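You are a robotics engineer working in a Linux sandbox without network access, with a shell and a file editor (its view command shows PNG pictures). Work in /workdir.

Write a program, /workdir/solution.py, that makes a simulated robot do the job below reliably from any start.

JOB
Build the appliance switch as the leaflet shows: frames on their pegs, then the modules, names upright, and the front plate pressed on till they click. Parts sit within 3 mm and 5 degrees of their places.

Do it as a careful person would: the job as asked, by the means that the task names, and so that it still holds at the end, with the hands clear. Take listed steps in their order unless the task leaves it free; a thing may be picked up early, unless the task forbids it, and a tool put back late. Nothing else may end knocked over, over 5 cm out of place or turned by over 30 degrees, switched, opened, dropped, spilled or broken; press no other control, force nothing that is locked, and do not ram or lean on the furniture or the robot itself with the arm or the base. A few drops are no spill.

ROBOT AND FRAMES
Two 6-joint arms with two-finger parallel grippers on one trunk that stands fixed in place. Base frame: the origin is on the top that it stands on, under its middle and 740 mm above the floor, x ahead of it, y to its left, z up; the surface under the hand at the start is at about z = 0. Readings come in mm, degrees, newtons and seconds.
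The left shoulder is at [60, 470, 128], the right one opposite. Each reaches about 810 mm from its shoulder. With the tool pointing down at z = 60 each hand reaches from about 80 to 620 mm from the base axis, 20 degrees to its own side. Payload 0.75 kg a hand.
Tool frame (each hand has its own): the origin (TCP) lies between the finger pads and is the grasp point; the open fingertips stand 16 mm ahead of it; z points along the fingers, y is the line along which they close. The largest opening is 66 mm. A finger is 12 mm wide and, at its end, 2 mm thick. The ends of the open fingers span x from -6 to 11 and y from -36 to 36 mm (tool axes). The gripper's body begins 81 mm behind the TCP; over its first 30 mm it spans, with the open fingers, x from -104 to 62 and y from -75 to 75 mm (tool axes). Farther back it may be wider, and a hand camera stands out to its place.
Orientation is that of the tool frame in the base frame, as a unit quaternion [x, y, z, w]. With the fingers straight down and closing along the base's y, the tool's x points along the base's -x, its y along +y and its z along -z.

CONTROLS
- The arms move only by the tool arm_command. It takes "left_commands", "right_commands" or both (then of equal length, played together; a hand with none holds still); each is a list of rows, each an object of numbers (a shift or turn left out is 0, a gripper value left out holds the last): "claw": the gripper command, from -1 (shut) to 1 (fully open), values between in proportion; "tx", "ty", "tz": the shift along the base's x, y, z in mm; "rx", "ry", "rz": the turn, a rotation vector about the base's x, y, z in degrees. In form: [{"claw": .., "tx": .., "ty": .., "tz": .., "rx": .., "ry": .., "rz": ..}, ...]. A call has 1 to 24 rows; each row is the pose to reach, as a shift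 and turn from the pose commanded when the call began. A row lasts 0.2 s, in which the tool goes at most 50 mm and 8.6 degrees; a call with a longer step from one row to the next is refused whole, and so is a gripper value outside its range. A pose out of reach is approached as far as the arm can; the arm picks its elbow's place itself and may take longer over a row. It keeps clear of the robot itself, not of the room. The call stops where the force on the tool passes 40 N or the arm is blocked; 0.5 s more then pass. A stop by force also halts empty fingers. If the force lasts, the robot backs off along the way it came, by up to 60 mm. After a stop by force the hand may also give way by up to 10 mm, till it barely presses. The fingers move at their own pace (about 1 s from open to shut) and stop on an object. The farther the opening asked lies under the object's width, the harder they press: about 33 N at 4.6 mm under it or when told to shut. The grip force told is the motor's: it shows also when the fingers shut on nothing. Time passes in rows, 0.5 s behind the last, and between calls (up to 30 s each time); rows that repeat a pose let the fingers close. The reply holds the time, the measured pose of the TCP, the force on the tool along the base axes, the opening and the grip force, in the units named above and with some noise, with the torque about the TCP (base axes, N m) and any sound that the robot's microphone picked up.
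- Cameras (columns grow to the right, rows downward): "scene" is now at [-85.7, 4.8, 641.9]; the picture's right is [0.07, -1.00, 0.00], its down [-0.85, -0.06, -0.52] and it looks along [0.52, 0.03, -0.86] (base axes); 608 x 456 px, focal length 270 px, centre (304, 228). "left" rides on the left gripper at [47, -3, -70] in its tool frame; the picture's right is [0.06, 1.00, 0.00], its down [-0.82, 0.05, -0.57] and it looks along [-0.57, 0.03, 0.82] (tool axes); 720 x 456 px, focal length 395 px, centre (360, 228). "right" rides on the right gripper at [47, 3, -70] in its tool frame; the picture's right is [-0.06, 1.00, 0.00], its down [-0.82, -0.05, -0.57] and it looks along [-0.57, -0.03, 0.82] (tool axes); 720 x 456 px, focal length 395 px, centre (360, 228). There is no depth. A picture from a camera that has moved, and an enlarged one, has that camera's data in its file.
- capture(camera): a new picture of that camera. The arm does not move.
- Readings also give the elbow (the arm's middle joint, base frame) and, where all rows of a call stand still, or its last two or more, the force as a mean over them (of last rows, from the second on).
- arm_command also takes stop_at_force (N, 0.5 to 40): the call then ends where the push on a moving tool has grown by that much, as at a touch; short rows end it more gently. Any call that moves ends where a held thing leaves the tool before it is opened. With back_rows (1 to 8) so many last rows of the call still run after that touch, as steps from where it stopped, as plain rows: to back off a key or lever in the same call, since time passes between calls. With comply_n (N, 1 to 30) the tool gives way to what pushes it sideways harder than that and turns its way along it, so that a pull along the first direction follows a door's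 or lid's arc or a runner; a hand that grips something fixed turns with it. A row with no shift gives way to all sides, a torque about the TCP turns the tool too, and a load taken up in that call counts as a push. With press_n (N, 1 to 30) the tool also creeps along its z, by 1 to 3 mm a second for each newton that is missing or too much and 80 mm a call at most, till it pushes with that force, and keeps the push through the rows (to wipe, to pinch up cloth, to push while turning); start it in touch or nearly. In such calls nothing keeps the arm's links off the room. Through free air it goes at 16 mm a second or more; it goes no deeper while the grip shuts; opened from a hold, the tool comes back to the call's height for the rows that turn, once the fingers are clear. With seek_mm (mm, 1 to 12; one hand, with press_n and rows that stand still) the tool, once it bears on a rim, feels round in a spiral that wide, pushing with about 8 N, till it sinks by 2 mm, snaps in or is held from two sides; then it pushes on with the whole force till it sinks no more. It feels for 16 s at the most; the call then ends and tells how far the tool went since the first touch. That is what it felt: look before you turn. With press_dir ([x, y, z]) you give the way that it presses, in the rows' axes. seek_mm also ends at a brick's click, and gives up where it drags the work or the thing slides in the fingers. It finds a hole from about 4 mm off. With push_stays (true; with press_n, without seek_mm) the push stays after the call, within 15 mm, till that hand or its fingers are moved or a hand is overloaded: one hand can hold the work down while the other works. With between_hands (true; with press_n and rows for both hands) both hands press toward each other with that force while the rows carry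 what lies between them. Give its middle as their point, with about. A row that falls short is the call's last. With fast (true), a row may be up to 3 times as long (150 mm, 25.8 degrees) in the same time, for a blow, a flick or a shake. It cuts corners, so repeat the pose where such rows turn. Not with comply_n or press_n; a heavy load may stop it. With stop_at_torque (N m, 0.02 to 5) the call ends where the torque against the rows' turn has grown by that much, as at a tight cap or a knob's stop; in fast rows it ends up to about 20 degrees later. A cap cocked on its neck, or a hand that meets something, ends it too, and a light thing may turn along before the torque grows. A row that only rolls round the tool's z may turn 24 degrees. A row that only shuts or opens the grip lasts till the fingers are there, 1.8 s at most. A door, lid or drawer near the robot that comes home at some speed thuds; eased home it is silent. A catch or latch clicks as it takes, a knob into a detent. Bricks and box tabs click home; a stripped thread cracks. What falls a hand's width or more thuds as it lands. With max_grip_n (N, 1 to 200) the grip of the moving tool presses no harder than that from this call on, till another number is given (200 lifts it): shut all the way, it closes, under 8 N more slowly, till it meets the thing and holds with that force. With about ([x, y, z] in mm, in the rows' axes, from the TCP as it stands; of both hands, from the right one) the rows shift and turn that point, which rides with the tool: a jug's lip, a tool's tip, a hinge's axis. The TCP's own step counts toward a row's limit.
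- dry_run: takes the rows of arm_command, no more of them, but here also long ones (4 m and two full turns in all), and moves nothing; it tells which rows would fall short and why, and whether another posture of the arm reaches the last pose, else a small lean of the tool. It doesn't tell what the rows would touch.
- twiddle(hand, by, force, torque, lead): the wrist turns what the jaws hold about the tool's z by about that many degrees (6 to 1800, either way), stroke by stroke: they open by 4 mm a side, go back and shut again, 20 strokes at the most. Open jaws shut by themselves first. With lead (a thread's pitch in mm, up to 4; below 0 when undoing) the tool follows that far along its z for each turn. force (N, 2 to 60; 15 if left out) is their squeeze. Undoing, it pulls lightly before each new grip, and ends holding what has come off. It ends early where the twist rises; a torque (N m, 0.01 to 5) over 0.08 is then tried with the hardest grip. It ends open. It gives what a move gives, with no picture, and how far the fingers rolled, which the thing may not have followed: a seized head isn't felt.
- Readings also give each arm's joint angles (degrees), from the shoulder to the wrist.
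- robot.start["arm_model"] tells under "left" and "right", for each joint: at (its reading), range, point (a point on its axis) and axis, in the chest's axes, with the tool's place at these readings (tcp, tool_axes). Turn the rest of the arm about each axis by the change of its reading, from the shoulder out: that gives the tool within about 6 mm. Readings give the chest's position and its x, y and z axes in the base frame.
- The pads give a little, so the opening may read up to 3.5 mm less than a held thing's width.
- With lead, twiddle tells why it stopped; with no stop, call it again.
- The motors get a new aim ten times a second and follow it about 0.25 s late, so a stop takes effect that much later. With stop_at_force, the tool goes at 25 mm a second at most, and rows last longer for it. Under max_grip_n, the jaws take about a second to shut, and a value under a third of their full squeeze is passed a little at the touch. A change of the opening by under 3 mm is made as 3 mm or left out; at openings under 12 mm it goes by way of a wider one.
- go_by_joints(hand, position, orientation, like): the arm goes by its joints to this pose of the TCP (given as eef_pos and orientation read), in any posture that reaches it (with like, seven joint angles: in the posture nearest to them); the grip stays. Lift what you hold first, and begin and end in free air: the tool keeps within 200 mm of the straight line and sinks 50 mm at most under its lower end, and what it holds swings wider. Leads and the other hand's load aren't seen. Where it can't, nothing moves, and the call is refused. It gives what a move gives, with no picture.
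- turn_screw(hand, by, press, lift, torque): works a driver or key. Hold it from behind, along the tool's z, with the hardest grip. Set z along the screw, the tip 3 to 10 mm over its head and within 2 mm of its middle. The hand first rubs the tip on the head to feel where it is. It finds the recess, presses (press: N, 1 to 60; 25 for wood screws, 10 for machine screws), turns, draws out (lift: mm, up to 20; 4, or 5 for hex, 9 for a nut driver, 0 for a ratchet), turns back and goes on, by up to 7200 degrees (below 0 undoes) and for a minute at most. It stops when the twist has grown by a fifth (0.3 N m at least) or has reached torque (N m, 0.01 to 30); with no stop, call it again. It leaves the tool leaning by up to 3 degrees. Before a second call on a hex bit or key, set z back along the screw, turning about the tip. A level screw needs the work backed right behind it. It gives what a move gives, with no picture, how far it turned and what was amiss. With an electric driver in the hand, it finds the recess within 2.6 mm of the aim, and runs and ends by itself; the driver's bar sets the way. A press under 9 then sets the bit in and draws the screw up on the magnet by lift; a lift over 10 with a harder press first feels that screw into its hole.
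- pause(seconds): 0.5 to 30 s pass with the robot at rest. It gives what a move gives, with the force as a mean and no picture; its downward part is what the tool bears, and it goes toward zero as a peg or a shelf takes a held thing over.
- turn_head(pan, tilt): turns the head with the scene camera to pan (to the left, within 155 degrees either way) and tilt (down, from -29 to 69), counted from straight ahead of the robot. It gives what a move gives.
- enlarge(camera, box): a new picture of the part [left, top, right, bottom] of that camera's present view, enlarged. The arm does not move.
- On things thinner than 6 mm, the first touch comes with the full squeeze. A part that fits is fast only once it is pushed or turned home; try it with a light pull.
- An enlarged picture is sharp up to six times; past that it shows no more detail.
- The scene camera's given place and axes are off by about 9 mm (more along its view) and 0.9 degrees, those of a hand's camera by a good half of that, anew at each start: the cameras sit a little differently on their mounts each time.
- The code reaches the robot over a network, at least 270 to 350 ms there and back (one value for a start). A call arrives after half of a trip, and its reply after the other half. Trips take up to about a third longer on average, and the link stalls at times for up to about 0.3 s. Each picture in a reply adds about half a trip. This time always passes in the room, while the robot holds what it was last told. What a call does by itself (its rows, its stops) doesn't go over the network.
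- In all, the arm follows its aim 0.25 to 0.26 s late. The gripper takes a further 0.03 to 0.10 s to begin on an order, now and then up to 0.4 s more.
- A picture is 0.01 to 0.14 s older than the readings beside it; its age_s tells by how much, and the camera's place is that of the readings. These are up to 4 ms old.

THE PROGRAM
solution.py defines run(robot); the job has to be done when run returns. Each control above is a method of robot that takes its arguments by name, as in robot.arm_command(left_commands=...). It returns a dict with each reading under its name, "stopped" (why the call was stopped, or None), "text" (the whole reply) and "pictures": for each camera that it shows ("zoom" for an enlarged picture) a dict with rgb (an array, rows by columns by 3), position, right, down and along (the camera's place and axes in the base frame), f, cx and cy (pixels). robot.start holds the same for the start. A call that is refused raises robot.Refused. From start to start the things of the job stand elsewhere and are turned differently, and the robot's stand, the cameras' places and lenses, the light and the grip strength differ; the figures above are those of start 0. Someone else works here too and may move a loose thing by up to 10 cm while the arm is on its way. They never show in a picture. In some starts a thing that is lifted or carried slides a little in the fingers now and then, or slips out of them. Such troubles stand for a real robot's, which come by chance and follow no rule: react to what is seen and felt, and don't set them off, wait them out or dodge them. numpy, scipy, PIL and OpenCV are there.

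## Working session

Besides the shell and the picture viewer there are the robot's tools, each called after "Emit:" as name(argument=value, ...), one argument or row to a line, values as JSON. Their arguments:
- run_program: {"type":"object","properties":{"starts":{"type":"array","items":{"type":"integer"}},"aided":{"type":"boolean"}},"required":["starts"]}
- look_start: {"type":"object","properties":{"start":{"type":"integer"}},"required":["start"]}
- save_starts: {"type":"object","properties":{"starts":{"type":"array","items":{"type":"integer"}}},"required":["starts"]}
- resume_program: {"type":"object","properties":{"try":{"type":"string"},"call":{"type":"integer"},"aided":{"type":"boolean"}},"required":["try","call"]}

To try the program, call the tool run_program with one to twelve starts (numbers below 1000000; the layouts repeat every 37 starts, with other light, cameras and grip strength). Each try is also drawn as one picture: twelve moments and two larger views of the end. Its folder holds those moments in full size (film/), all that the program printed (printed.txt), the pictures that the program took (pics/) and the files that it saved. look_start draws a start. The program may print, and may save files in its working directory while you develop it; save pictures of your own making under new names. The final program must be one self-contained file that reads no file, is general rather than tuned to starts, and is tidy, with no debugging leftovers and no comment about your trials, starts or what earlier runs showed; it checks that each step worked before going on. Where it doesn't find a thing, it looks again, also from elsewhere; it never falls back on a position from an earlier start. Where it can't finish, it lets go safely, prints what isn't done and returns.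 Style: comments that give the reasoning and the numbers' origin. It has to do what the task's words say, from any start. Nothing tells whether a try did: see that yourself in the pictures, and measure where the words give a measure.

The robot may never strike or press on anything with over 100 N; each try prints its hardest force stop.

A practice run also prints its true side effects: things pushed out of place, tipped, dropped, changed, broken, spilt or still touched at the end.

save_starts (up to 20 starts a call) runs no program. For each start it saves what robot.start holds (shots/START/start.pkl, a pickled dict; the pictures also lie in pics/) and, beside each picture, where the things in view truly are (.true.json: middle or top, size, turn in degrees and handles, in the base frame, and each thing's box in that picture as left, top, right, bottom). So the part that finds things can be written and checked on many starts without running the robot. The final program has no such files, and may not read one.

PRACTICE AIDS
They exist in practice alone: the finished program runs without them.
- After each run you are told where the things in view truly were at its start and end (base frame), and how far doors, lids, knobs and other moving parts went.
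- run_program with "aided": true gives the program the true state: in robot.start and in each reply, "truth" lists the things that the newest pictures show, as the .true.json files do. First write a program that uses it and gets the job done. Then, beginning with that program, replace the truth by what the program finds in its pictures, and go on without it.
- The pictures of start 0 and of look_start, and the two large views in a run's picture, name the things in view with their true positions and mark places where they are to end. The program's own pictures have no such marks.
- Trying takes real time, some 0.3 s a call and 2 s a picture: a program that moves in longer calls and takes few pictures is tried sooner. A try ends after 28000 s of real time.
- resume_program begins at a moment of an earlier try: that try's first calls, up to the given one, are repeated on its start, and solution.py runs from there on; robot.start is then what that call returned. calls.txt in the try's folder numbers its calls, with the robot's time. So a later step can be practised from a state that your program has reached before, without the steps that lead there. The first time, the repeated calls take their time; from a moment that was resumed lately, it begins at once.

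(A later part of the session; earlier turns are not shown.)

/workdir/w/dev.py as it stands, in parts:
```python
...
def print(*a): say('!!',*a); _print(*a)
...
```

```bash
cd /workdir; cat src/d_arm.py src/e_motion.py
```

```text
# ---------------------------------------------------------------------------------------------
# The arms' geometry, from robot.start["arm_model"]: shoulder, 306 mm upper arm, 300 mm forearm and
# a wrist whose three axes meet 199.7 mm behind the TCP. The left arm mirrors the right.
# ---------------------------------------------------------------------------------------------

LINKS = np.array([[0, 0, 0], [59.5, 0, 300], [0, 0, 200], [0, 0, 100], [0, 0, 104.7], [0, 0, 95]])
UPPER, CROOK, FORE, HAND_LENGTH = hypot(59.5, 300), atan2(59.5, 300), 300.0, 199.7
DOWN = np.diag([-1.0, 1.0, -1.0])
TIP = np.array([4.0, 0.0, 16.0])    # midway between the fingertips, in the tool's axes


def shoulder(side):
    return np.array([60.0, -470.0 * side, 128.0])


def chain(side, q):
    """The tool's pose, and each joint's axis and a point on it; side is 1 for the right arm."""
    p, R, axes, points = shoulder(side), np.eye(3), [], []
    for value, axis, link in zip(q, (Z * side, Y, Y, Z * side, Y, Z * side), LINKS):
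        axes.append(R @ axis)
        points.append(p)
        R = R @ rot(axis * value)
        p = p + R @ link
    return pose(p, R), np.array(axes), np.array(points)


def joints_for(side, T, nearest=False):
    """The elbow-up joint angles for a tool pose; out of reach, None or else the nearest."""
    x, y, z = (T[:3, 3] - HAND_LENGTH * T[:3, 2] - shoulder(side)).tolist()
    cosine = (x * x + y * y + z * z - UPPER ** 2 - FORE ** 2) / (2 * UPPER * FORE)
    if abs(cosine) > 1 and not nearest:
        return None
    bend = acos(min(max(cosine, -1), 1))
    lift = atan2(hypot(x, y), z) - CROOK - atan2(FORE * sin(bend), UPPER + FORE * cos(bend))
    waist, elbow = atan2(y, x), bend + CROOK
    c, s, C, S = cos(waist), sin(waist), cos(lift + elbow), sin(lift + elbow)
    M = (np.array([[c * C, s * C, -S], [-s, c, 0], [c * S, s * S, C]]) @ T[:3, :3]).tolist()
    return np.degrees([side * waist, lift, elbow, side * atan2(M[1][2], M[0][2]),
                       atan2(hypot(M[0][2], M[1][2]), M[2][2]), side * atan2(M[2][1], -M[2][0])])


def jacobian(side, q, point):
    """How a point of the hand shifts (mm) and the hand turns for a degree of each joint."""
    _, axes, points = chain(side, q)
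    return np.vstack([np.radians(np.cross(axes, point - points)).T, axes.T])


def leverage(side, q):
    """Gravity's pull on each joint, as metres of lever times the share of the mass beyond it."""
    T, axes, points = chain(side, q)
    masses = ((T[:3, 3] - 110 * T[:3, 2], 1.0, 6), (points[3], 0.8, 3), (points[2], 0.7, 2))
    pull = np.zeros(6)
    for place, mass, joints in masses:
        pull[:joints] += mass * (np.cross(place - points, -Z) * axes).sum(1)[:joints] / 1000
    return pull


def attitude(yaw, lean=0.0):
    """Fingers down, turned by yaw; a positive lean swings the camera's view toward straight down."""
    return rot(Z * yaw) @ DOWN @ rot(Y * lean)


def nominal_mount(side):
    """The camera's pose in the tool's axes as the robot tells it."""
    return pose((47.3, 3.0 * side, -69.9), rot(Z * 3.44 * side) @ rot(Y * -35.08) @ rot(Z * 90))


# The hand as balls (x, y, z, radius), measured from side views: the rail, the camera on its stalk,
# the housing opposite and the wrist. The radii hold a margin of about 6 mm.
HAND = np.array([(x, y, -87, 23) for x in (-20, 18) for y in (-62, -31, 0, 31, 62)]
                + [(54, 0, -85, 19), (35, 0, -88, 15), (-50, 0, -125, 24)]
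                + [(x, y, z, 27) for x, z in ((-97, -115), (-78, -123)) for y in (-10, 10)]
                + [(0, 0, z, 44) for z in (-125, -160, -200)], float)


def load_balls(solids):
    """Corners and the edges' middles, as balls without a radius."""
    points = [np.vstack([solid.corners, solid.corners[solid.edges].mean(1)]) for solid in solids]
    return np.pad(np.vstack([np.zeros((0, 3))] + points), ((0, 0), (0, 1)))


def hand_balls(opening, load=()):
    back = np.array([0, 4, 9, 15, 23, 33, 45, 60, 76.0])
    front, rear = 8.87 + 0.21 * back + 0.15 * np.maximum(back - 45, 0), -0.93 - 0.36 * back
    near, far = opening / 2 + 0.1 * back, opening / 2 + 2.07 + np.minimum(0.41 * back, 25)
    balls = [np.c_[x, s * y, 16 - back, back / 20] for s in BOTH for y in (near, far)
             for x in (front, (front + rear) / 2, rear)]
    return np.vstack([HAND, load_balls(load)] + balls)


def clearance(balls, solids):
    """The least gap between balls and any of the solids, 60 mm at the most."""
    gaps = [60.0]
    low, high = balls[:, :3].min(0) - 100, balls[:, :3].max(0) + 100
    for solid in solids:
        if norm(solid.centre - np.clip(solid.centre, low, high)) < solid.radius:
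            outside = (solid.normals @ balls[:, :3].T - solid.offsets[:, None]).max(0)
            gaps.append((outside - balls[:, 3]).min())
    return min(gaps)


# ---------------------------------------------------------------------------------------------
# Moving. Two things stand between a command and the fingertips. Each joint rests anywhere within a
# band of friction round its aim, so every row leads each joint by that band in the way it turns.
# And each joint truly stands some degrees off its reading, which pictures of the box reveal.
# ---------------------------------------------------------------------------------------------

# Measured by stepping each joint to and fro: its spring (N m a degree) and half its band (degrees).
SPRING = np.array([0.76, 4.5, 4.0, 0.5, 0.5, 0.18])
BAND = np.array([0.21, 0.2, 0.38, 0.08, 0.06, 0.22])
BAND_PER_PULL = np.array([0, 0.48, 0, 0, 0, 0])
SAG_PER_PULL = np.array([0, 1.3, 1.2, 0, 0, 0])
SCATTER = 0.13      # degrees by which any move misses its aim, anew each time
# The joints' ranges less a margin; the elbow is kept bent and the wrist off its straight line.
LOWEST = np.array([-100, -98, 24, -110, 14, -170])
HIGHEST = np.array([120, 66, 170, 110, 122, 170])


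class Trouble(Exception):
    """A step did not work; the job looks round and goes on from what it sees."""


class Arm:
    def __init__(self, robot, name):
        self.robot, self.name, self.side = robot, name, 1 if name == "right" else -1
        self.lead = np.zeros(6)             # how far each joint's aim is ahead of it, sag aside
        self.doubt = np.full(6, 0.1)        # the variance of that
        self.error = np.zeros(12)           # joint offsets, then how far each gives to gravity
        self.clicks = 0
        self.take(robot.start)
        self.shots = [(robot.start["pictures"][name], self.q)]
        self.told_mount = inv(self.told) @ self.camera_told(self.shots[0][0])
        self.learn_camera()

    def learn_camera(self):
        """Colour cast and mount from the pictures so far; in their mean only the fingers are sharp."""
        frames = [data["rgb"] for data, _ in self.shots]
        colours = np.array([bench_colour(rgb) for rgb in frames])
        self.bench = np.median(colours / colours[:, 1:2], axis=0) * np.median(colours[:, 1])
        fits = [find_mount(self.side, dict(self.shots[0][0], rgb=rgb), self.opening)
                for rgb in [np.mean(frames, axis=0, dtype=np.float32)] + frames[1:]]
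        self.mount = max(fits, key=lambda fit: fit[1])[0]

    @staticmethod
    def camera_told(data):
        axes = Rotation.from_matrix(np.c_[data["right"], data["down"], data["along"]])
        return pose(data["position"], axes.as_matrix())

    def take(self, reply):
        self.told = pose(reply[self.name + "_eef_pos"],
                         Rotation.from_quat(reply[self.name + "_orientation"]).as_matrix())
        self.q = joints_for(self.side, self.told, True)
        self.opening = reply[self.name + "_opening"]
        self.force = norm(reply[self.name + "_wrist_force"])
        self.listen(reply)

    def listen(self, reply):
        self.clicks += bool(re.search(r"heard:.*(snap|click)", reply.get("text", "")))

    def true_pose(self, q):
        return chain(self.side, q + self.deviation(q))[0]

    def deviation(self, q):
        return self.error[:6] + self.error[6:] * leverage(self.side, q)

    @property
    def T(self):
        """Where the tool truly is."""
        return self.true_pose(self.q)

    def reading_for(self, T):
        q = joints_for(self.side, T, True)
        return q - self.deviation(q - self.error[:6])

    def strain(self, T):
        """Infinite for a pose out of reach; else it grows as elbow and wrist straighten."""
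        q = joints_for(self.side, T)
        if q is None or (q - self.error[:6] < LOWEST).any() or (q - self.error[:6] > HIGHEST).any():
            return np.inf
        return (max(55 - q[2], 0) / 10) ** 2 + (max(35 - q[4], 0) / 10) ** 2 + (q[3] / 50) ** 2

    def balls(self, T, hand):
        """The hand's balls at a pose, and some for the forearm."""
        elbow, wrist = chain(self.side, joints_for(self.side, T, True))[2][[2, 4]]
        forearm = [np.r_[wrist + s * (elbow - wrist), 45] for s in (0.2, 0.4, 0.7, 1)]
        return np.vstack([np.c_[apply(T, hand[:, :3]), hand[:, 3]], forearm])

    def sag(self, q):
        return SAG_PER_PULL * leverage(self.side, q)

    def band(self, q):
        return BAND + BAND_PER_PULL * np.abs(leverage(self.side, q))

    def line(self, A, B, pace):
        """Poses on a straight line; the hand turns as the joints would, so within their ranges."""
        a, b = joints_for(self.side, A, True), joints_for(self.side, B, True)
        turn = np.abs(b - a)[[0, 3, 4, 5]].sum() / 2 + angle(A[:3, 2], B[:3, 2]) / 2
        turn = max(turn, abs(b[5] - a[5]) + abs(b[0] - a[0]))
        rows = int(np.ceil(max(norm((B - A)[:3, 3]) / pace, turn / 7, 0.01)))
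        # The first and last rows are half as long, so that a held thing isn't jerked.
        shares = np.r_[np.arange(0.5, rows) / rows, 1] if rows > 1 else [1]
        return [pose((A + s * (B - A))[:3, 3], chain(self.side, a + s * (b - a))[0][:3, :3])
                for s in shares]

    def play(self, aims):
        """Sends joint aims (readings plus leads) as rows, in as many calls as that takes."""
        origin = chain(self.side, self.q + self.lead - self.sag(self.q))[0]
        poses, last = [], origin
        for aim in aims:
            target = chain(self.side, aim - self.sag(aim))[0]
            step = gap(target, last)
            parts = int(max(norm(step[:3]) / 48, norm(step[3:]) / 8.3)) + 1
            poses += [nudge(last, step * (i + 1) / parts) for i in range(parts)]
            last = target
        for i in range(0, len(poses), 24):
            rows = [dict(zip(("tx", "ty", "tz", "rx", "ry", "rz"), map(float, gap(T, origin))))
                    for T in poses[i:i + 24]]
            origin = poses[i:i + 24][-1]
            reply = self.robot.arm_command(**{self.name + "_commands": rows})
            before = self.q
            self.take(reply)
            TRACE.append((self.name, before, self.lead, np.array(aims), self.q, reply["text"]))  #DEV
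            if reply["stopped"]:
                self.lead, self.doubt = self.sag(self.q), np.full(6, 0.3)
                raise Trouble("the %s arm stopped: %s" % (self.name, reply["stopped"]))
        self.lead = aims[-1] - self.q

    def follow(self, poses, touching=False):
        before, rest, lead, aims = self.q, self.q, np.zeros(6), []
        for T in poses:
            q = self.reading_for(T)
            band, moving = self.band(q), np.abs(q - rest) > 0.04
            lead, rest = np.where(moving, np.sign(q - rest) * band, lead), np.where(moving, q, rest)
            aims.append(rest + lead)
        self.play(aims + aims[-1:] * 2)     # two rows more let the arm settle before it is read
        if not touching:
            # A joint that slid in free air stands at its band's edge. That corrects the estimate,
            # fully after a long move and only in part after a short one, which scatters as much.
            travel = np.abs(self.q - before)
            slid = (travel > 0.2) & (lead != 0)
            self.doubt += (0.02 * travel.max()) ** 2 + 0.03 ** 2
            gain = self.doubt / (self.doubt + SCATTER ** 2)
            self.lead += gain * (np.where(slid, lead, np.clip(self.lead, -band, band)) - self.lead)
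            self.doubt *= 1 - gain * slid

    def off(self, T):
        """How far the hand is from T: mm at the fingertips, with a degree counted as 1 mm."""
        here = self.T
        return max(norm(apply(T, TIP) - apply(here, TIP)), norm(gap(T, here)[3:]))

    def move(self, T, within=6.0, pace=30.0, tries=4, touching=False):
        """Goes straight to T, and again from the readings till it is near enough."""
        for _ in range(tries):
            if self.off(T) < within:
                return True
            self.follow(self.line(self.T, T, pace), touching)
        return self.off(T) < within

    def push(self, force, rest, rows=4):
        """Winds up each joint's spring from the readings `rest` so that the fingertips push with
        just this force (N). A command straight beyond the touch would push sideways as hard."""
        slopes = jacobian(self.side, rest + self.deviation(rest), apply(self.true_pose(rest), TIP))
        lead = np.degrees(slopes[:3].T @ force) / 1000 / SPRING
        lead += np.clip(lead, -self.band(rest), self.band(rest)) / 2
        start = self.q + self.lead
        self.play([start + s * (rest + lead - start)
                   for s in np.minimum(np.arange(1, rows + 3) / rows, 1)])

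    def open_to(self, width):
        rows = [{"claw": float(np.clip(width / 33 - 1, -1, 1))}]
        before = self.q
        reply = self.robot.arm_command(**{self.name + "_commands": rows})
        self.take(reply)
        self.lead = self.lead + before - self.q
        TRACE.append((self.name, before, self.lead, width, self.q, reply["text"]))  #DEV

    def look(self):
        reply = self.robot.capture(camera=self.name)
        data = reply["pictures"][self.name]
        self.listen(reply)
        self.told = self.camera_told(data) @ inv(self.told_mount)
        self.q = joints_for(self.side, self.told, True)
        self.shots = self.shots[-5:] + [(data, self.q)]
        SHOTS.append(dict(error=self.error, name=self.name, data=data, q=self.q, opening=self.opening, T=self.T @ self.mount, mount=self.mount, bench=self.bench, call=len(TRACE), fits=[]))  #DEV
        return self.picture(data, self.q)

    def picture(self, data, q):
        T = self.true_pose(q)
        return Picture(data, T @ self.mount, self.bench, moved(fingers(self.opening), T))

    def view(self, target, distance, R, up=10.0):
        """The tool's pose from which the camera sees a point `up` degrees above its axis."""
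        ray = np.array([0, -np.sin(np.radians(up)), np.cos(np.radians(up))])
        return pose(target - R @ apply(self.mount, distance * ray), R)


def calibrate(arms, sightings, box):
    """Fits the joints' errors so that all sightings (arm, readings, match, camera) show one box."""
    sigma = np.r_[1.5, 1, 1, 3, 3, 3, 0, 0.7, 0.7, 3, 3, 0]
    noise = np.diag([0.8, 0.8, 0.5, 0.25, 0.25, 0.2]) ** 2

    def misfit(x):
        for arm, error in zip(arms, x[3:].reshape(-1, 12)):
            arm.error = error * sigma
        T = pose((x[0], x[1], BOX_TOP), rot(Z * x[2]))
        off = [np.linalg.solve(np.linalg.cholesky(match.spread + noise),
                               gap(arm.true_pose(q) @ arm.mount @ inv(camera) @ match.T, T))
               for arm, q, match, camera in sightings]
        return np.r_[np.arcsinh(np.ravel(off) / 2) * 2, x[3:]]
    x = least_squares(misfit, np.r_[box[:2, 3], heading(box[:3, 0]), np.zeros(24)]).x
    worst = np.abs(misfit(x)[:-24]).max()
    return pose((x[0], x[1], BOX_TOP), rot(Z * x[2])), worst
```

```bash
cd /workdir; cat src/f_scene.py src/g_plan.py; cat w/dev.py w/x_dropframe.py w/sub.py
```

```text
# ---------------------------------------------------------------------------------------------
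# The scene: where the box, the leaflet and the parts are, and ways round them.
# ---------------------------------------------------------------------------------------------

# The head's mast and the two arms' feet, as the scene camera shows them.
ROBOT = ([stud(-10, 0, 52, 0, 70, "black"), block(-40, 0, 65, 30, 70, 700, "black")]
         + [stud(60, 470 * side, r, 0, z, "black") for side in BOTH for r, z in ((112, 22), (62, 150))])
TABLE = [block(300, 0, 900, 900, -50, 0, "bench")]

# Bench points (x, y) to look at and the hand's lean for each. A view shows a strip 600 mm wide and
# 130 mm deep in front of the fingers, and the hand stays short of and above the leaflet.
SURVEY = [(x, y, lean) for y in (-250, 130, 420)
          for x, lean in ((110, 10), (230, 10), (350, 0), (470, -15))]
# Each further survey looks from elsewhere: its views are shifted (mm) and turned (degrees).
ELSEWHERE = ((0, 0, 0), (-50, -110, 12), (25, 90, -12))
# For each family: the turns of its plan view to try, how many places, and its half sizes.
HUNTS = {"plate": (np.arange(0, 90, 7.5), 3, (70, 70, 15)),
         "frame": (np.arange(0, 180, 10), 6, (66, 26, 10)),
         "module": ([0], 24, (25, 25, 25))}
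SURE = 0.62     # true parts show over 0.7 of their outline, look-alikes under 0.6


def family_of(kind):
    return kind if kind in ("frame", "plate") else "module"


def views_of(pictures, family, place):
    """The pictures, first those that show most of a part at a place, and most from above."""
    corners = apply(place, np.mgrid[-1:2, -1:2, 1:2].reshape(3, -1).T * HUNTS[family][2])
    return sorted(pictures, reverse=True, key=lambda picture: (
        picture.shows(corners).mean() + 0.5 * unit(picture.eye - place[:3, 3])[2]))


class Part:
    """A loose part at pose T. Its kind is "module" as long as its face hasn't been seen."""

    def __init__(self, kind, T):
        self.kind, self.T = kind, T
        self.family = family_of(kind)
        self.failed = []        # the holds that went wrong with it where it lies
        self.moves = 0          # how often it has been set down again

    @property
    def solids(self):
        return moved(SHAPES[self.kind], self.T)

    @property
    def upright(self):
        return angle(self.T[:3, 2], Z) < 30

    def covers(self, point):
        """Whether a point lies over the part, so that a second match there is an echo of it."""
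        return (np.abs(apply(inv(self.T), point))[:2] < HUNTS[self.family][2][:2]).all() and (
            norm(point - self.T[:3, 3]) < 20 or self.family != "module")


class Slot:
    """A part's place in the box's axes. `local` follows the part within its play."""

    def __init__(self, name, kind, place, frame=None):
        self.name, self.kind, self.frame = name, kind, frame
        self.nominal = self.local = pose(place)
        self.filled = self.home = False
        self.tried = []         # the holds with which it has been pressed
        self.clicks = 0         # how many clicks had been heard before the part went in

    @property
    def solids(self):
        return moved(SHAPES[self.kind], self.local) if self.filled else []


def leaflet_steps():
    """The frames, the switches in the far row, the fuses in the near row, then the plate."""
    far, near = Slot("far frame", "frame", Y * ROW), Slot("near frame", "frame", -Y * ROW)
    windows = [(PITCH * (i - 1.5), 0, FRAME_TOP) for i in range(4)]
    return ([far, near]
            + [Slot(kind + " switch", kind, Y * ROW + at, far) for kind, at in zip(SWITCHES, windows)]
            + [Slot("fuse %d" % (i + 1), "fuse", at - Y * ROW, near) for i, at in enumerate(windows)]
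            + [Slot("front plate", "plate", (0, 0, 0))])


class Scene:
    def __init__(self, robot):
        self.arms = self.left, self.right = Arm(robot, "left"), Arm(robot, "right")
        self.slots = leaflet_steps()
        self.box, self.leaflet, self.bare = None, None, None
        self.loose = []

    def assembly(self, but=None):
        """The box and what is on it, in the box's axes."""
        return BOX + [solid for slot in self.slots if slot is not but for solid in slot.solids]

    def fixed(self):
        return ROBOT + ([] if self.leaflet is None else moved(LEAFLET, self.leaflet))

    def things(self, but=None):
        """All that the fingers must not touch, the bench aside."""
        solids = self.fixed() + ([] if self.box is None else moved(self.assembly(), self.box))
        return solids + [solid for part in self.loose if part is not but for solid in part.solids]

    def travel(self, arm, T, load=(), within=4.0, opening=None):
        """Goes to T by the lowest way that is clear; `load` is a held shape in the tool's axes."""
        if opening is not None and abs(arm.opening - opening) > 2:
            arm.open_to(opening)
        hand, solids, A = hand_balls(arm.opening, load), self.things() + TABLE, arm.T
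        ends = [(P[:3, 3], clearance(arm.balls(P, hand), solids) - 2) for P in (A, T)]

        def raised(P, height, pull):
            out = (P[:3, 3] - shoulder(arm.side)) * (1, 1, 0)
            return shifted(P, Z * (height - P[2, 3]) - unit(out) * np.clip(norm(out) - 250, 0, pull))

        def lack(way):
            # The hand trails by up to 10 mm; near its ends a way can be no clearer than they are.
            worst = 0
            for P in (P for a, b in zip([A] + way, way) for P in arm.line(a, b, 20)):
                need = min([18] + [room + 0.3 * norm(P[:3, 3] - end) for end, room in ends])
                worst = max(worst, need - clearance(arm.balls(P, hand), solids),
                            10 * (joints_for(arm.side, P) is None))
                if worst >= least:
                    break
            return worst

        best, least = [T], np.inf
        ways = [[T]] + [[raised(P, max(A[2, 3], T[2, 3]) + rise, pull) for P in (A, T)] + [T]
                        for rise in (0, 25, 55, 100, 160) for pull in (0, 70, 150)]
        for way in ways:
            if lack(way) < least:
                best, least = way, lack(way)
            if least == 0:
                break
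        if least > 0: say("  travel lacks", round(least, 1))  #DEV
        if least > 14:
            raise Trouble("there is no clear way for the %s arm" % arm.name)
        for P in best[:-1]:
            arm.move(P, 8, tries=1)
        if not arm.move(T, within) and arm.off(T) > 8:
            raise Trouble("the %s arm does not get there" % arm.name)

    def park(self, arm):
        T = pose((230, -430 * arm.side, 230), attitude(0))
        if arm.off(T) > 20:
            self.travel(arm, T, within=10)

    def use(self, arm):
        """Gets the other arm out of the way."""
        self.park(self.left if arm is self.right else self.right)
        return arm

    def look_at(self, arm, target, distance, R, up=10.0):
        self.travel(self.use(arm), arm.view(target, distance, R, up), within=6, opening=66)
        return arm.look()

    @staticmethod
    def sight_box(picture):
        T = shifted(propose([picture], "box", np.arange(-130, -49, 8), [])[0][1], Z * BOX_TOP)
        guesses = [T @ pose(R=rot(Z * turn)) for turn in (-6, 0, 6)]
        match = search(picture, BOX, guesses, 20, belief((20, 20, 15, 5, 5, 5)))
        note("box", BOX, match)  #DEV
        return match if match.score > 0.55 and match.points > 150 else None

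    def find_box(self):
        """Finds the box, then looks at it from several sides to learn each arm's errors."""
        for x, y in ((280, 20), (200, 100), (360, 100), (200, -80), (360, -80)):
            match = self.sight_box(self.look_at(self.left, (x, y, 0), 330, attitude(0), 15))
            if match:
                break
        else:
            raise Trouble("the box was not found")
        centre, sightings = match.T, []
        for arm in self.arms:
            seen = []
            for distance, yaw, lean in ((230, 10, -5), (200, 70, -15), (220, 130, -12),
                                        (260, 40, 0), (230, 100, -5), (200, -10, -10)):
                R = attitude(yaw * arm.side, lean)
                if arm.strain(arm.view(centre[:3, 3], distance, R)) == np.inf:
                    continue
                picture = self.look_at(arm, centre[:3, 3], distance, R)
                match = self.sight_box(picture)
                if match:
                    seen.append((arm, arm.q, match, picture.T))
                if len(seen) == 3:
                    break
            if not seen:
                raise Trouble("the %s camera does not make out the box" % arm.name)
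            arm.learn_camera()
            sightings += seen
        self.box, worst = calibrate(self.arms, sightings, centre)
        say("box", self.box[:3, 3], heading(self.box[:3, 0]), "n", len(sightings), "worst", worst, self.left.error, self.right.error)  #DEV

    def survey(self, turn=0):
        """Looks over the whole bench and lists the loose parts anew."""
        dx, dy, yaw = ELSEWHERE[turn % len(ELSEWHERE)]
        pictures = []
        for x, y, lean in SURVEY:
            arm = self.right if y < 0 else self.left
            view = (x + dx, y + dy, 0), 320 / np.cos(np.radians(15 - lean)), attitude(yaw, lean), 20
            if arm.strain(arm.view(*view)) < np.inf:
                pictures.append(self.look_at(arm, *view))
        self.detect(pictures)

    def detect(self, pictures):
        self.loose = []
        if self.leaflet is None:
            score, place = propose(pictures, "leaflet", np.arange(-130, -49, 2), self.things())[0]
            say("leaflet", score, place[:2, 3], heading(place[:3, 0]))  #DEV
            if score < 0.6:
                raise Trouble("the leaflet was not found")
            self.leaflet = place
        for family in HUNTS:
            if self.missing(family):
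                self.hunt(pictures, family, RESTS[:2])
        # What is still missing may have fallen, and then lies in some less common way.
        if self.missing("module"):
            self.hunt(pictures, "module", RESTS[2:])
        for family in ("frame", "plate"):
            if self.missing(family):
                self.hunt_at_box(pictures, family)
        # Bench that shows bare, or is covered by no more than a part, is a place to set things down.
        like = birds_eye(pictures, [mask(picture, []) for picture in pictures], "bench", 0)[0]
        for part in self.loose:
            like[np.linalg.norm(GRID - part.T[:2, 3], axis=-1) < 45] = part.family == "module"
        self.bare = cv2.distanceTransform(np.uint8(cv2.blur(like, (3, 3)) > 0.4), cv2.DIST_L2, 3) * CELL

    def missing(self, family):
        wanted = sum(family_of(slot.kind) == family and not slot.filled for slot in self.slots)
        return wanted > sum(part.family == family for part in self.loose)

    def hunt(self, pictures, family, rests):
        """Lists the parts of a family that lie on the bench."""
        yaws, count, _ = HUNTS[family]
        things, found = self.things(), []
        for score, place in propose(pictures, family, yaws, things, count):
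            # A likely place gets a second chance in the next best picture.
            for picture in views_of(pictures, family, place)[:int(score > 0.4) + int(score > 0.6)]:
                kind, match = recognise(picture, family, place, things, rests)
                # The leaflet's drawings and edges can look like parts.
                real = clearance(np.r_[match.T[:3, 3], 0][None], self.fixed()) > 8
                if match.score > SURE and match.points > 25 and real:
                    found.append((match.score, Part(kind, match.T)))
                if match.score > SURE + 0.1:
                    break
        for score, part in sorted(found, key=lambda entry: -entry[0]):
            if not any(other.covers(part.T[:3, 3]) for other in self.loose):
                self.loose.append(part)
                say("  found", part.kind, part.T[:3, 3], round(heading(part.T[:3, 0])), round(angle(part.T[:3, 2], Z)), round(score, 2))  #DEV

    def hunt_at_box(self, pictures, kind):
        """Lists a frame or plate that lies on the box or leans on it, by trying every place."""
        shape, support, best = SHAPES[kind], moved(self.assembly(), self.box), Match(None, 0.5)
        for spot in np.mgrid[-165:166:22, -165:166:22, 0:1].reshape(3, -1).T + self.box[:3, 3] * (1, 1, 0):
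            guesses = [settled(shape, pose(spot, rot(Z * yaw)), support) for yaw in range(0, 180, 12)]
            picture = views_of(pictures, kind, guesses[0])[0]
            match = search(picture, shape, guesses, 12, belief((8, 8, 6, 6, 6, 8)), support, tries=1)
            if match.score > 0.45: say("  box hunt", round(match.score, 2), match.points, match.T[:3, 3], round(heading(match.T[:3, 0])), round(angle(match.T[:3, 2], Z)), gap(match.T, settled(shape, footprint(match.T), support)))  #DEV
            if match.score > best.score and match.points > 60:
                # A match that lies lower than the part could is one on what is built in already.
                if abs(match.T[2, 3] - settled(shape, footprint(match.T), support)[2, 3]) < 6:
                    best = match
        if best.T is not None:
            self.loose.append(Part(kind, best.T))
            say("  found at box", kind, best.T[:3, 3], round(heading(best.T[:3, 0])), round(angle(best.T[:3, 2], Z)), round(best.score, 2))  #DEV


# ---------------------------------------------------------------------------------------------
# Choosing how to hold a part. The hand leans to reach far places and to keep off the leaflet. A
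# part that lies on its side, or that no one hold gets to its slot, is first set down elsewhere.
# ---------------------------------------------------------------------------------------------

# The fingers' turn from the part's y; the point (x, z) on it that they aim at, and how far past
# that their tips go; its width there; the openings to come with and to leave with; the leans.
Grip = namedtuple("Grip", "turn x z past width wide loose leans")
STEEP, ROUND = range(-48, 49, 6), range(-180, 180, 6)
# These leave the fingertips just clear of what the part is fitted on. The first is the best.
FITTING = {"frame": [Grip(0, x, 1.8, 0, 52, 66, 56, STEEP) for x in (0, -24, 24)],
           "plate": [Grip(0, 0, z, 0, 24.8, 40, 28.5, STEEP) for z in (4, 9, 12.5)],
           "module": [Grip(0, 0, 4.5, 0, 34, 48, 42, STEEP)]}
# On the bench a module is held deeper, by its flange's ends; where those are hemmed in, by its
# sides, its head or its body.
SHIFTING = dict(FITTING, module=[Grip(0, 0, 1.5, 5, 45, 58, 55, ROUND),
                                 Grip(90, 0, 4, 6, 24.2, 40, 36, ROUND), FITTING["module"][0],
                                 Grip(0, 0, -12, 1, 36, 46, 44, range(84, 277, 6))])
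SHUT = Grip(0, 0, PLATE_TOP, 0, 0, 50, 0, range(-36, 37, 6))    # for pressing on the plate
BACK = pose((0, 0, -45))    # from here the hand's camera sees the whole of what it is about to take
HOPELESS = 60.0             # a cost from which a way of doing something is ruled out


class Hold:
    """One way to hold a part; `tool` is the tool's pose in the part's axes."""

    def __init__(self, arm, grip, flip, lean):
        self.arm, self.grip, self.flip, self.lean = arm, grip, flip, lean
        R = attitude(grip.turn + flip, lean)
        # Leaning lowers a corner of each fingertip, so in a shallow grip the tips go up by as much.
        rise = 0 if grip.past else 7 * abs(np.sin(np.radians(lean)))
        self.tool = pose((grip.x, 0, grip.z + rise) - R @ (TIP - Z * grip.past), R)

    def resembles(self, other):
        return ((self.arm, self.grip, self.flip) == (other.arm, other.grip, other.flip)
                and abs(self.lean - other.lean) < 12)

    def slant(self, T):
        """A price on leaning with the part at T; past 50 degrees the hand would meet the bench."""
        slant = np.degrees(acos(min(max(-T[2, :3] @ self.tool[:3, 2], -1), 1)))
        return (slant / 28) ** 2 if slant < 50 else np.inf

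    def strain(self, T):
        """The arm's strain with the part at T and on the way there, with the price on leaning."""
        if self.slant(T) == np.inf:
            return np.inf
        tool = T @ self.tool
        return max(self.arm.strain(tool), self.arm.strain(tool @ BACK) / 2) + self.slant(T)

    def cramp(self, T, things, support):
        """A price on a lack of room. The fingertips are meant to come close to `support`."""
        hand, rooms = hand_balls(self.grip.wide), []
        for tool in (T @ self.tool, T @ self.tool @ BACK):
            balls = self.arm.balls(tool, hand)
            rooms += [clearance(balls, things), clearance(balls[balls[:, 3] > 1.5], support)]
        return (max(12 - min(rooms), 0) / 4) ** 2 + max(2 - min(rooms), 0) * 10


def all_holds(arms, grips):
    """(cost, hold) for every hold; the later a grip is listed, the more it costs."""
    return [(2 * min(i, 2), Hold(arm, grip, flip, lean)) for i, grip in enumerate(grips)
            for arm in arms for flip in (0, 180) for lean in grip.leans]


def cost_of(option):
    return option[0]


def cheapest(options, extra, count=1):
    """The best of (cost, ...) options once a slow extra cost, never negative, is added."""
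    best = []
    for option in sorted(options, key=cost_of):
        if option[0] >= (best[-1][0] if len(best) == count else HOPELESS):
            break
        best = sorted(best + [(option[0] + extra(*option[1:]),) + option[1:]], key=cost_of)[:count]
    return [option for option in best if option[0] < HOPELESS]


class Planner(Scene):
    def pick_cost(self, hold, part, things):
        again = sum(hold.resembles(other) for other in part.failed)
        return 4 * again + hold.cramp(part.T, things, TABLE)

    def fitting_holds(self, slot, grips):
        """Holds for a part in a slot, as (cost, hold, the part's pose). Only a switch has a top
        and a bottom end; the other parts are the same after half a turn."""
        things, support = self.fixed(), moved(self.assembly(), self.box)
        goals = [self.box @ slot.nominal @ pose(R=rot(Z * turn))
                 for turn in ((0,) if slot.kind in SWITCHES else (0, 180))]
        options = [(cost + 2 * hold.strain(goal), hold, goal)
                   for cost, hold in all_holds(self.arms, grips) for goal in goals]
        return cheapest(options, lambda hold, goal: hold.cramp(goal, things, support), 100)

    def plan_fitting(self, part, slot):
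        """(cost, hold, goal) for taking a part straight to its slot, or None."""
        things = self.things(part)
        options = [(cost + hold.strain(part.T) + angle(goal[:3, 0], part.T[:3, 0]) / 90, hold, goal)
                   for cost, hold, goal in self.fitting_holds(slot, FITTING[part.family])]
        best = cheapest(options, lambda hold, goal: self.pick_cost(hold, part, things))
        return best[0] if best and (part.upright or part.family != "module") else None

    def plan_shifting(self, part, slot, hold=None):
        """(cost, hold, place) for standing a part where it can well be taken to its slot from.

        A module that can't be stood up from where it lies is first laid where it can.
        """
        things, holds = self.things(part), all_holds(self.arms, SHIFTING[part.family])
        picks = [(0, hold)] if hold else cheapest(
            [(cost + hold.strain(part.T), hold) for cost, hold in holds],
            lambda hold: self.pick_cost(hold, part, things), 60)
        fitting = [option[:2] for option in self.fitting_holds(slot, FITTING[part.family])
                   if angle(option[2][:3, 0], self.box[:3, 0]) < 90]
        plans = self.places(part, np.eye(3), picks, fitting, things)
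        if part.family == "module" and not (plans and plans[0][0] < 18):
            for rest in (RESTS[1][0], RESTS[1][0].T):
                raising = [(8 + cost + hold.slant(pose()), hold) for cost, hold in holds]
                plans += self.places(part, rest, picks, raising, things)
        return min(plans, key=cost_of)[:3] if plans else None

    def places(self, part, rest, firsts, seconds, things):
        """The best place, if any, to rest a part with one of the first holds, so that one of the
        second can take it from there."""
        firsts, seconds = (sorted(holds, key=lambda option: option[0] + option[1].slant(pose(R=rest)))[:8]
                           for holds in (firsts, seconds))
        shape = SHAPES[part.kind]
        free = (self.bare > (32 if part.family == "module" else 80)) & (np.abs(GRID[..., 0] - 260) < 180)
        ways = [(norm(spot - part.T[:2, 3]) + norm(spot - self.box[:2, 3]) / 2, spot)
                for spot in GRID[::9, ::9][free[::9, ::9]]]
        options = []
        for yaw in range(0, 360, 30):
            turned = resting(shape, rot(Z * yaw) @ rest, np.zeros(3))
            for way, spot in sorted(ways, key=cost_of)[:70]:
                place = shifted(turned, (*spot, 0))
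                first, second = (min([(cost + hold.strain(place), hold) for cost, hold in holds],
                                     key=cost_of, default=(np.inf, None)) for holds in (firsts, seconds))
                options.append((first[0] + second[0] + way / 300, first[1], place, second[1]))

        def cramp(first, place, second):
            room = clearance(load_balls(moved(shape, place)), things)
            return (max(25 - room, 0) / 3) ** 2 + sum(hold.cramp(place, things, TABLE)
                                                      for hold in (first, second))
        return cheapest(options, cramp)


import pickle
np.set_printoptions(precision=1,suppress=True,linewidth=200,legacy='1.25')
TRACE=[];SHOTS=[];IDS=[];LOG=[]
def dump(**k):
    shots=[dict(s,data=dict(s['data'],rgb=cv2.imencode('.jpg',s['data']['rgb'],[1,95,cv2.IMWRITE_JPEG_SAMPLING_FACTOR,cv2.IMWRITE_JPEG_SAMPLING_FACTOR_444])[1])) for s in SHOTS]
    for s in shots: s['fits']=[(t,[vars(x) for x in sh],T,sc) for t,sh,T,sc in s.get('fits',[])]
    pickle.dump(dict(trace=TRACE,shots=shots,**k),open('log.pkl','wb'))
    open('log.txt','w').write('\n'.join(LOG)+'\n')
def note(tag,shape,m):
    if SHOTS: SHOTS[-1]['fits'].append((tag,list(shape),m.T,m.score))
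def say(*a): LOG.append(' '.join(map(str,a))+('  #%d'%(len(SHOTS)-1) if str(a[0]).startswith('   ') else ''))
_print=print
def print(*a): say('!!',*a); _print(*a)
def status(a,tag,ref):
    t=TRACE[-1][-1].split('\n'); f=[l for l in t if l.startswith(a.name+'_wrist_force')]
    g=gap(a.T,ref); g[:3]=apply(a.T,TIP)-apply(ref,TIP)
    LOG.append('     %s %s F%s o%s c%d %s'%(tag,g,f[-1].split(':')[1],a.opening,len(TRACE),[l for l in t if l.startswith('heard')] or ''))
def resumed(robot):
    if robot.start.get("t",0)>30:
        r=robot.arm_command(left_commands=[{"claw":1}],right_commands=[{"claw":1}])
        r=dict(r); r["pictures"]={n:robot.capture(camera=n)["pictures"][n] for n in("left","right")}
        robot.start=r
STOP=None
def sabotage(job,slot,goal): pass
STOP="red switch"; DONE=set()
def sabotage(job,slot,goal):
    if slot.name in DONE: return
    DONE.add(slot.name); arm=job.hold.arm; rng=np.random.default_rng(int(abs(job.box[0,3])*1e4)+len(DONE))
    T=nudge(goal,np.r_[rng.uniform(-50,30),rng.uniform(-10,120),45,0,0,rng.uniform(-30,30)])
    job.travel(arm,T@inv(job.held),job.load); arm.open_to(66); say("DROP",T[:3,3],heading(T[:3,0])); raise Trouble("test drop")
def sub(f,*pairs):
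    f='/workdir/src/'+f; s=open(f).read()
    for a,b in zip(pairs[::2],pairs[1::2]):
        assert s.count(a)==1,(f,a,s.count(a)); s=s.replace(a,b)
    open(f,'w').write(s)
```

```bash
cd /workdir; cat w/leaf.py | head -40; ls shots | tr '\n' ' '; echo; python3 -c "
import json,glob
f=sorted(glob.glob('shots/3/pics/*scene*.true.json'))[0]
print(open(f).read()[:2500])"; grep -h '!!' runs/01[6-9]*/log.txt runs/020*/log.txt | sed 's/[0-9.]\+/N/g' | sort | uniq -c | sort -rn
```

```text
import cv2,numpy as np,json,pickle
tiles=[]
for s in range(37):
    d=pickle.load(open(f'shots/{s}/start.pkl','rb'))
    t=[x for x in json.load(open(f'shots/{s}/pics/000_scene.true.json'))['things'] if 'leaflet' in x['name'] and 'grid' in x['name']][0]
    c=np.array(t['centre']);a=np.radians(t['yaw']); ex=np.array([np.cos(a),np.sin(a),0]); ey=np.array([-np.sin(a),np.cos(a),0])
    up=ey*np.cos(np.radians(62))+np.array([0,0,1])*np.sin(np.radians(62))
    row=[]
    for cam in ('scene','left','right'):
        p=d['pictures'][cam]
        u,v=np.meshgrid(np.arange(-110,210,1.6),np.arange(10,-150,-1.6))
        P=c-ey*25+u[...,None]*ex+v[...,None]*up-p['position']
        z=P@p['along']
        row.append(cv2.remap(p['rgb'][...,::-1].copy(),(P@p['right']/z*p['f']+p['cx']).astype('f4'),(P@p['down']/z*p['f']+p['cy']).astype('f4'),cv2.INTER_CUBIC))
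    im=np.hstack(row); cv2.putText(im,str(s),(2,15),0,0.5,(0,0,255),2); tiles.append(im)
tiles=tiles[:36]
cv2.imwrite('w/a.png',np.vstack([np.hstack(tiles[i*3:i*3+3]) for i in range(12)]))
0 1 10 11 12 13 14 15 16 17 18 19 2 20 21 22 23 24 25 26 27 28 29 3 30 31 32 33 34 35 36 4 5 6 7 8 9 
{"time_s": 0.0, "things": [{"name": "grid frame", "centre": [152.0, 118.0, 4.0], "size": [132.0, 52.0, 8.0], "yaw": -77.0, "tilt": 0, "foot_top_z": [0.0, 8.0], "box": [304, 285, 340, 325]}, {"name": "grid frame", "centre": [451.0, 149.0, 4.0], "size": [132.0, 52.0, 8.0], "yaw": -72.0, "tilt": 0, "foot_top_z": [0.0, 8.0], "box": [235, 246, 255, 256]}, {"name": "red switch module", "centre": [373.0, -346.0, 12.0], "size": [24.0, 45.0, 39.0], "yaw": -106.0, "tilt": 84, "foot_top_z": [-2.0, 26.0], "box": [348, 186, 362, 199]}, {"name": "fuse module", "centre": [144.0, -83.0, 18.0], "size": [24.0, 45.0, 37.0], "yaw": -105.0, "tilt": 0, "foot_top_z": [0.0, 37.0], "box": [358, 254, 374, 271]}, {"name": "black switch module", "centre": [408.0, -229.0, 20.0], "size": [24.0, 45.0, 39.0], "yaw": -89.0, "tilt": 0, "foot_top_z": [0.0, 39.0], "box": [318, 196, 333, 211]}, {"name": "fuse module", "centre": [177.0, -284.0, 12.0], "size": [24.0, 45.0, 37.0], "yaw": -8.0, "tilt": 84, "foot_top_z": [-2.0, 26.0], "box": [385, 218, 400, 232]}, {"name": "blue switch module", "centre": [353.0, -416.0, 12.0], "size": [24.0, 45.0, 39.0], "yaw": 148.0, "tilt": 84, "foot_top_z": [-2.0, 26.0], "box": [364, 178, 378, 191]}, {"name": "fuse module", "centre": [389.0, -288.0, 18.0], "size": [24.0, 45.0, 37.0], "yaw": -100.0, "tilt": 0, "foot_top_z": [0.0, 37.0], "box": [333, 190, 348, 204]}, {"name": "green switch module", "centre": [333.0, -225.0, 20.0], "size": [24.0, 45.0, 39.0], "yaw": -95.0, "tilt": 0, "foot_top_z":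 [0.0, 39.0], "box": [335, 206, 351, 221]}, {"name": "fuse module", "centre": [178.0, -378.0, 12.0], "size": [24.0, 45.0, 37.0], "yaw": -171.0, "tilt": 84, "foot_top_z": [-2.0, 26.0], "box": [401, 203, 416, 217]}, {"name": "brass front plate", "centre": [238.0, 377.0, 8.0], "size": [146.0, 146.0, 15.0], "yaw": -121.0, "tilt": 0, "foot_top_z": [0.0, 15.0], "box": [204, 318, 253, 377]}, {"name": "grid switch leaflet", "centre": [572.0, -197.0, 133.0], "size": [420.0, 193.0, 265.0], "yaw": -83.0, "tilt": 0, "foot_top_z": [0.0, 265.0], "box": [221, 94, 336, 238]}, {"name": "insulating tape", "centre": [640.0, -560.0, 10.0], "size": [62.0, 62.0, 19.0], "yaw": -90.0, "tilt": 0, "foot_top_z": [0.0, 19.0], "box": [321, 131, 338, 145]}, {"name": "valve actuator", "centre": [265.0, 825.0, 26.0], "size": [40.0, 40.0, 52.0], "yaw": -90.0, "tilt": 0, "foot_top_z": [0.0, 52.0], "box": [79, 449, 98, 456]}]}
      4 !! near frame: test drop
      4 !! far frame: test drop
      3 !! far frame: the left arm stopped: stopped in row N (left hand): the held thing left the tool; the commanded pose is now the measured one
      2 !! red switch: the right arm stopped: stopped in row N (right hand): the force on the tool passed its limit at N N (the readings are from after the stop); the commanded pose is now the measured one
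      1 !! red switch: the module is no longer where it was
      1 !! red switch: something lies where the module was to be set down
      1 !! near frame: the frame is no longer where it was
      1 !! fuse N: there is no clear way for the left arm
      1 !! fuse N: the right arm stopped: stopped in row N (right hand): the force on the tool passed its limit at N N (the readings are from after the stop); the commanded pose is now the measured one
      1 !! fuse N: the fuse is no longer where it was
      1 !! fuse N: the fingers shut to N mm, not N
      1 !! front plate: the plate is no longer where it was
      1 !! front plate: the left arm stopped: stopped in row N (left hand): the held thing left the tool; the commanded pose is now the measured one
      1 !! far frame: the frame is no longer where it was
      1 !! black switch: the right arm stopped: stopped in row N (right hand): the force on the tool passed its limit at N N (the readings are from after the stop); the commanded pose is now the measured one
```

```bash
cd /workdir; grep -h 'placed' runs/01[6-9]*/log.txt | grep False | head -60
```

```text
   placed 0.82 219 [-0.7  0.7  1.3 -0.7  0.1 -0.7] False  #24
   placed 0.91 260 [-0.7  0.5  1.2  0.2  0.2 -0.3] False  #25
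   placed 0.64 553 [-0.6  0.3  0.1  1.  -0.1  0.1] False  #24
   placed 0.67 560 [ 0.7 -0.1 -0.7  1.6  1.2 -0.2] False  #41
   placed 0.79 220 [ 0.6  0.4  1.3 -0.2 -0.3  0.2] False  #105
   placed 0.93 265 [0.1 0.4 1.7 0.1 0.2 0.1] False  #106
   placed 0.76 570 [-0.2  0.2  0.3  0.4  0.2  0.1] False  #24
   placed 0.76 564 [ 0.  -0.5 -0.6  0.8 -0.2  0.2] False  #29
   placed 0.84 221 [ 0.8 -0.5 10.4 -0.1  5.1  0.1] False  #34
   placed 0.81 196 [ 0.3 -0.2  6.8  0.2  2.7  0.1] False  #61
   placed 0.79 212 [-0.6  0.4  0.2 -0.5 -0.6  0. ] False  #85
   placed 0.58 228 [-0.7  0.4  0.6  0.   0.1 -0.3] False  #86
   placed 0.74 601 [-0.2  0.3  0.3  0.3  0.2 -0. ] False  #23
   placed 0.73 600 [ 0.9  0.  -0.7  0.5 -0.2  0. ] False  #28
   placed 0.92 164 [ 0.5 -0.3  4.9  0.2  2.3 -0.2] False  #43
   placed 0.81 181 [ 0.6 -0.2  4.1 -0.1  2.  -0. ] False  #44
   placed 0.86 217 [-0.1  0.3  1.1 -0.3 -0.   0.1] False  #80
   placed 0.8 233 [-0.2  0.5  1.3  0.1  0.2  0. ] False  #81
   placed 0.55 555 [-0.4  0.   2.   0.8  1.2  0.1] False  #23
   placed 0.59 568 [ 0.3  0.3  0.1  0.7 -0.1  0.2] False  #29
   placed 0.94 156 [ 1.5 -0.2 12.7 -0.5  5.3 -0. ] False  #61
   placed 0.81 206 [ 1.5 -0.1 12.1  0.3  5.8  0. ] False  #62
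   placed 0.88 212 [ 0.1  0.2  1.3 -0.6  0.1 -0.2] False  #95
   placed 0.75 215 [ 0.3  0.5  1.1  0.1 -0.4 -0.3] False  #96
   placed 0.65 563 [-0.7 -0.5  0.3  0.8 -0.1  0.1] False  #23
   placed 0.67 570 [ 0.8 -0.4  0.   0.4 -0.   0.2] False  #28
   placed 0.81 215 [-0.3  0.2  0.7 -0.2 -0.7  0.3] False  #78
   placed 0.82 237 [-0.2  0.3  0.8 -0.  -1.1  0.4] False  #79
   placed 0.7 590 [-0.1 -0.4  0.2  0.6  0.1  0.1] False  #23
   placed 0.67 586 [-0.1 -0.5 -0.4  0.6 -0.4  0.1] False  #28
   placed 0.87 222 [ 0.5 -0.4  4.5  0.1  3.1  0.1] False  #33
   placed 0.87 216 [ 0.1  0.1  0.2 -0.5 -0.8 -0.3] False  #85
   placed 0.88 232 [ 0.6  0.1  0.2 -0.2 -0.8  0.4] False  #86
   placed 0.75 577 [ 0.5 -0.2  0.3  0.4  0.1  0.3] False  #23
   placed 0.76 548 [-0.8 -0.5  0.2  0.2 -0.   0.1] False  #28
   placed 0.93 201 [ 1.  -0.2  5.3  0.   1.7 -0. ] False  #45
   placed 0.83 265 [ 0.1  0.5  1.4 -0.3 -0.1  0.1] False  #81
   placed 0.82 241 [-0.   0.5  1.3 -0.2 -0.3  0.1] False  #82
   placed 0.69 531 [-0.4 -0.5  0.4  1.5  0.2  0. ] False  #23
   placed 0.74 553 [-0.1 -0.1  0.2  0.7  0.9 -0.1] False  #28
   placed 0.76 200 [ 0.5  0.4  1.  -0.  -0.4  0.2] False  #77
   placed 0.82 241 [ 0.3  0.3  1.   0.1 -0.1  0.1] False  #78
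   placed 0.78 598 [-0.1  0.2  0.4  0.4 -0.  -0.2] False  #50
   placed 0.64 577 [ 0.7 -0.6 -0.4  0.6 -0.2  0.2] False  #55
   placed 0.83 238 [-0.4 -0.4  0.9  0.7 -0.2  0. ] False  #112
   placed 0.86 249 [-0.5 -0.4  0.8  0.5  0.  -0. ] False  #113
   placed 0.64 574 [-0.5 -0.5  0.3  0.9  0.   0.2] False  #23
   placed 0.65 571 [ 0.7 -0.1 -0.5  1.   0.1  0.1] False  #28
   placed 0.87 216 [ 0.1  0.1  1.6 -0.4 -0.3 -0.4] False  #101
   placed 0.86 231 [ 0.   0.2  1.5 -0.  -0.4 -0.3] False  #102
   placed 0.76 548 [0.4 0.3 0.3 0.4 0.2 0.1] False  #23
   placed 0.75 533 [-0.9 -0.1 -0.5  0.8 -0.5 -0.2] False  #28
   placed 0.85 230 [ 1.4 -0.1  5.8  0.2 -0.5  0.2] False  #68
   placed 0.88 177 [ 0.3 -0.1  6.2  0.   3.5  0.1] False  #69
   placed 0.69 222 [-0.6  0.5  1.8 -0.7 -0.7  0. ] False  #103
   placed 0.73 255 [-0.7  0.6  1.9 -0.1  0.1  0. ] False  #104
   placed 0.73 544 [-0.1 -0.3  0.   0.5  0.   0.2] False  #23
   placed 0.74 554 [ 0.5  0.5  0.1  0.   0.  -0. ] False  #28
   placed 0.93 241 [ 0.3  0.3  1.9 -0.1 -0.4  0.2] False  #88
   placed 0.83 239 [-0.6  0.3  2.2 -0.7  0.3  0.2] False  #89
```

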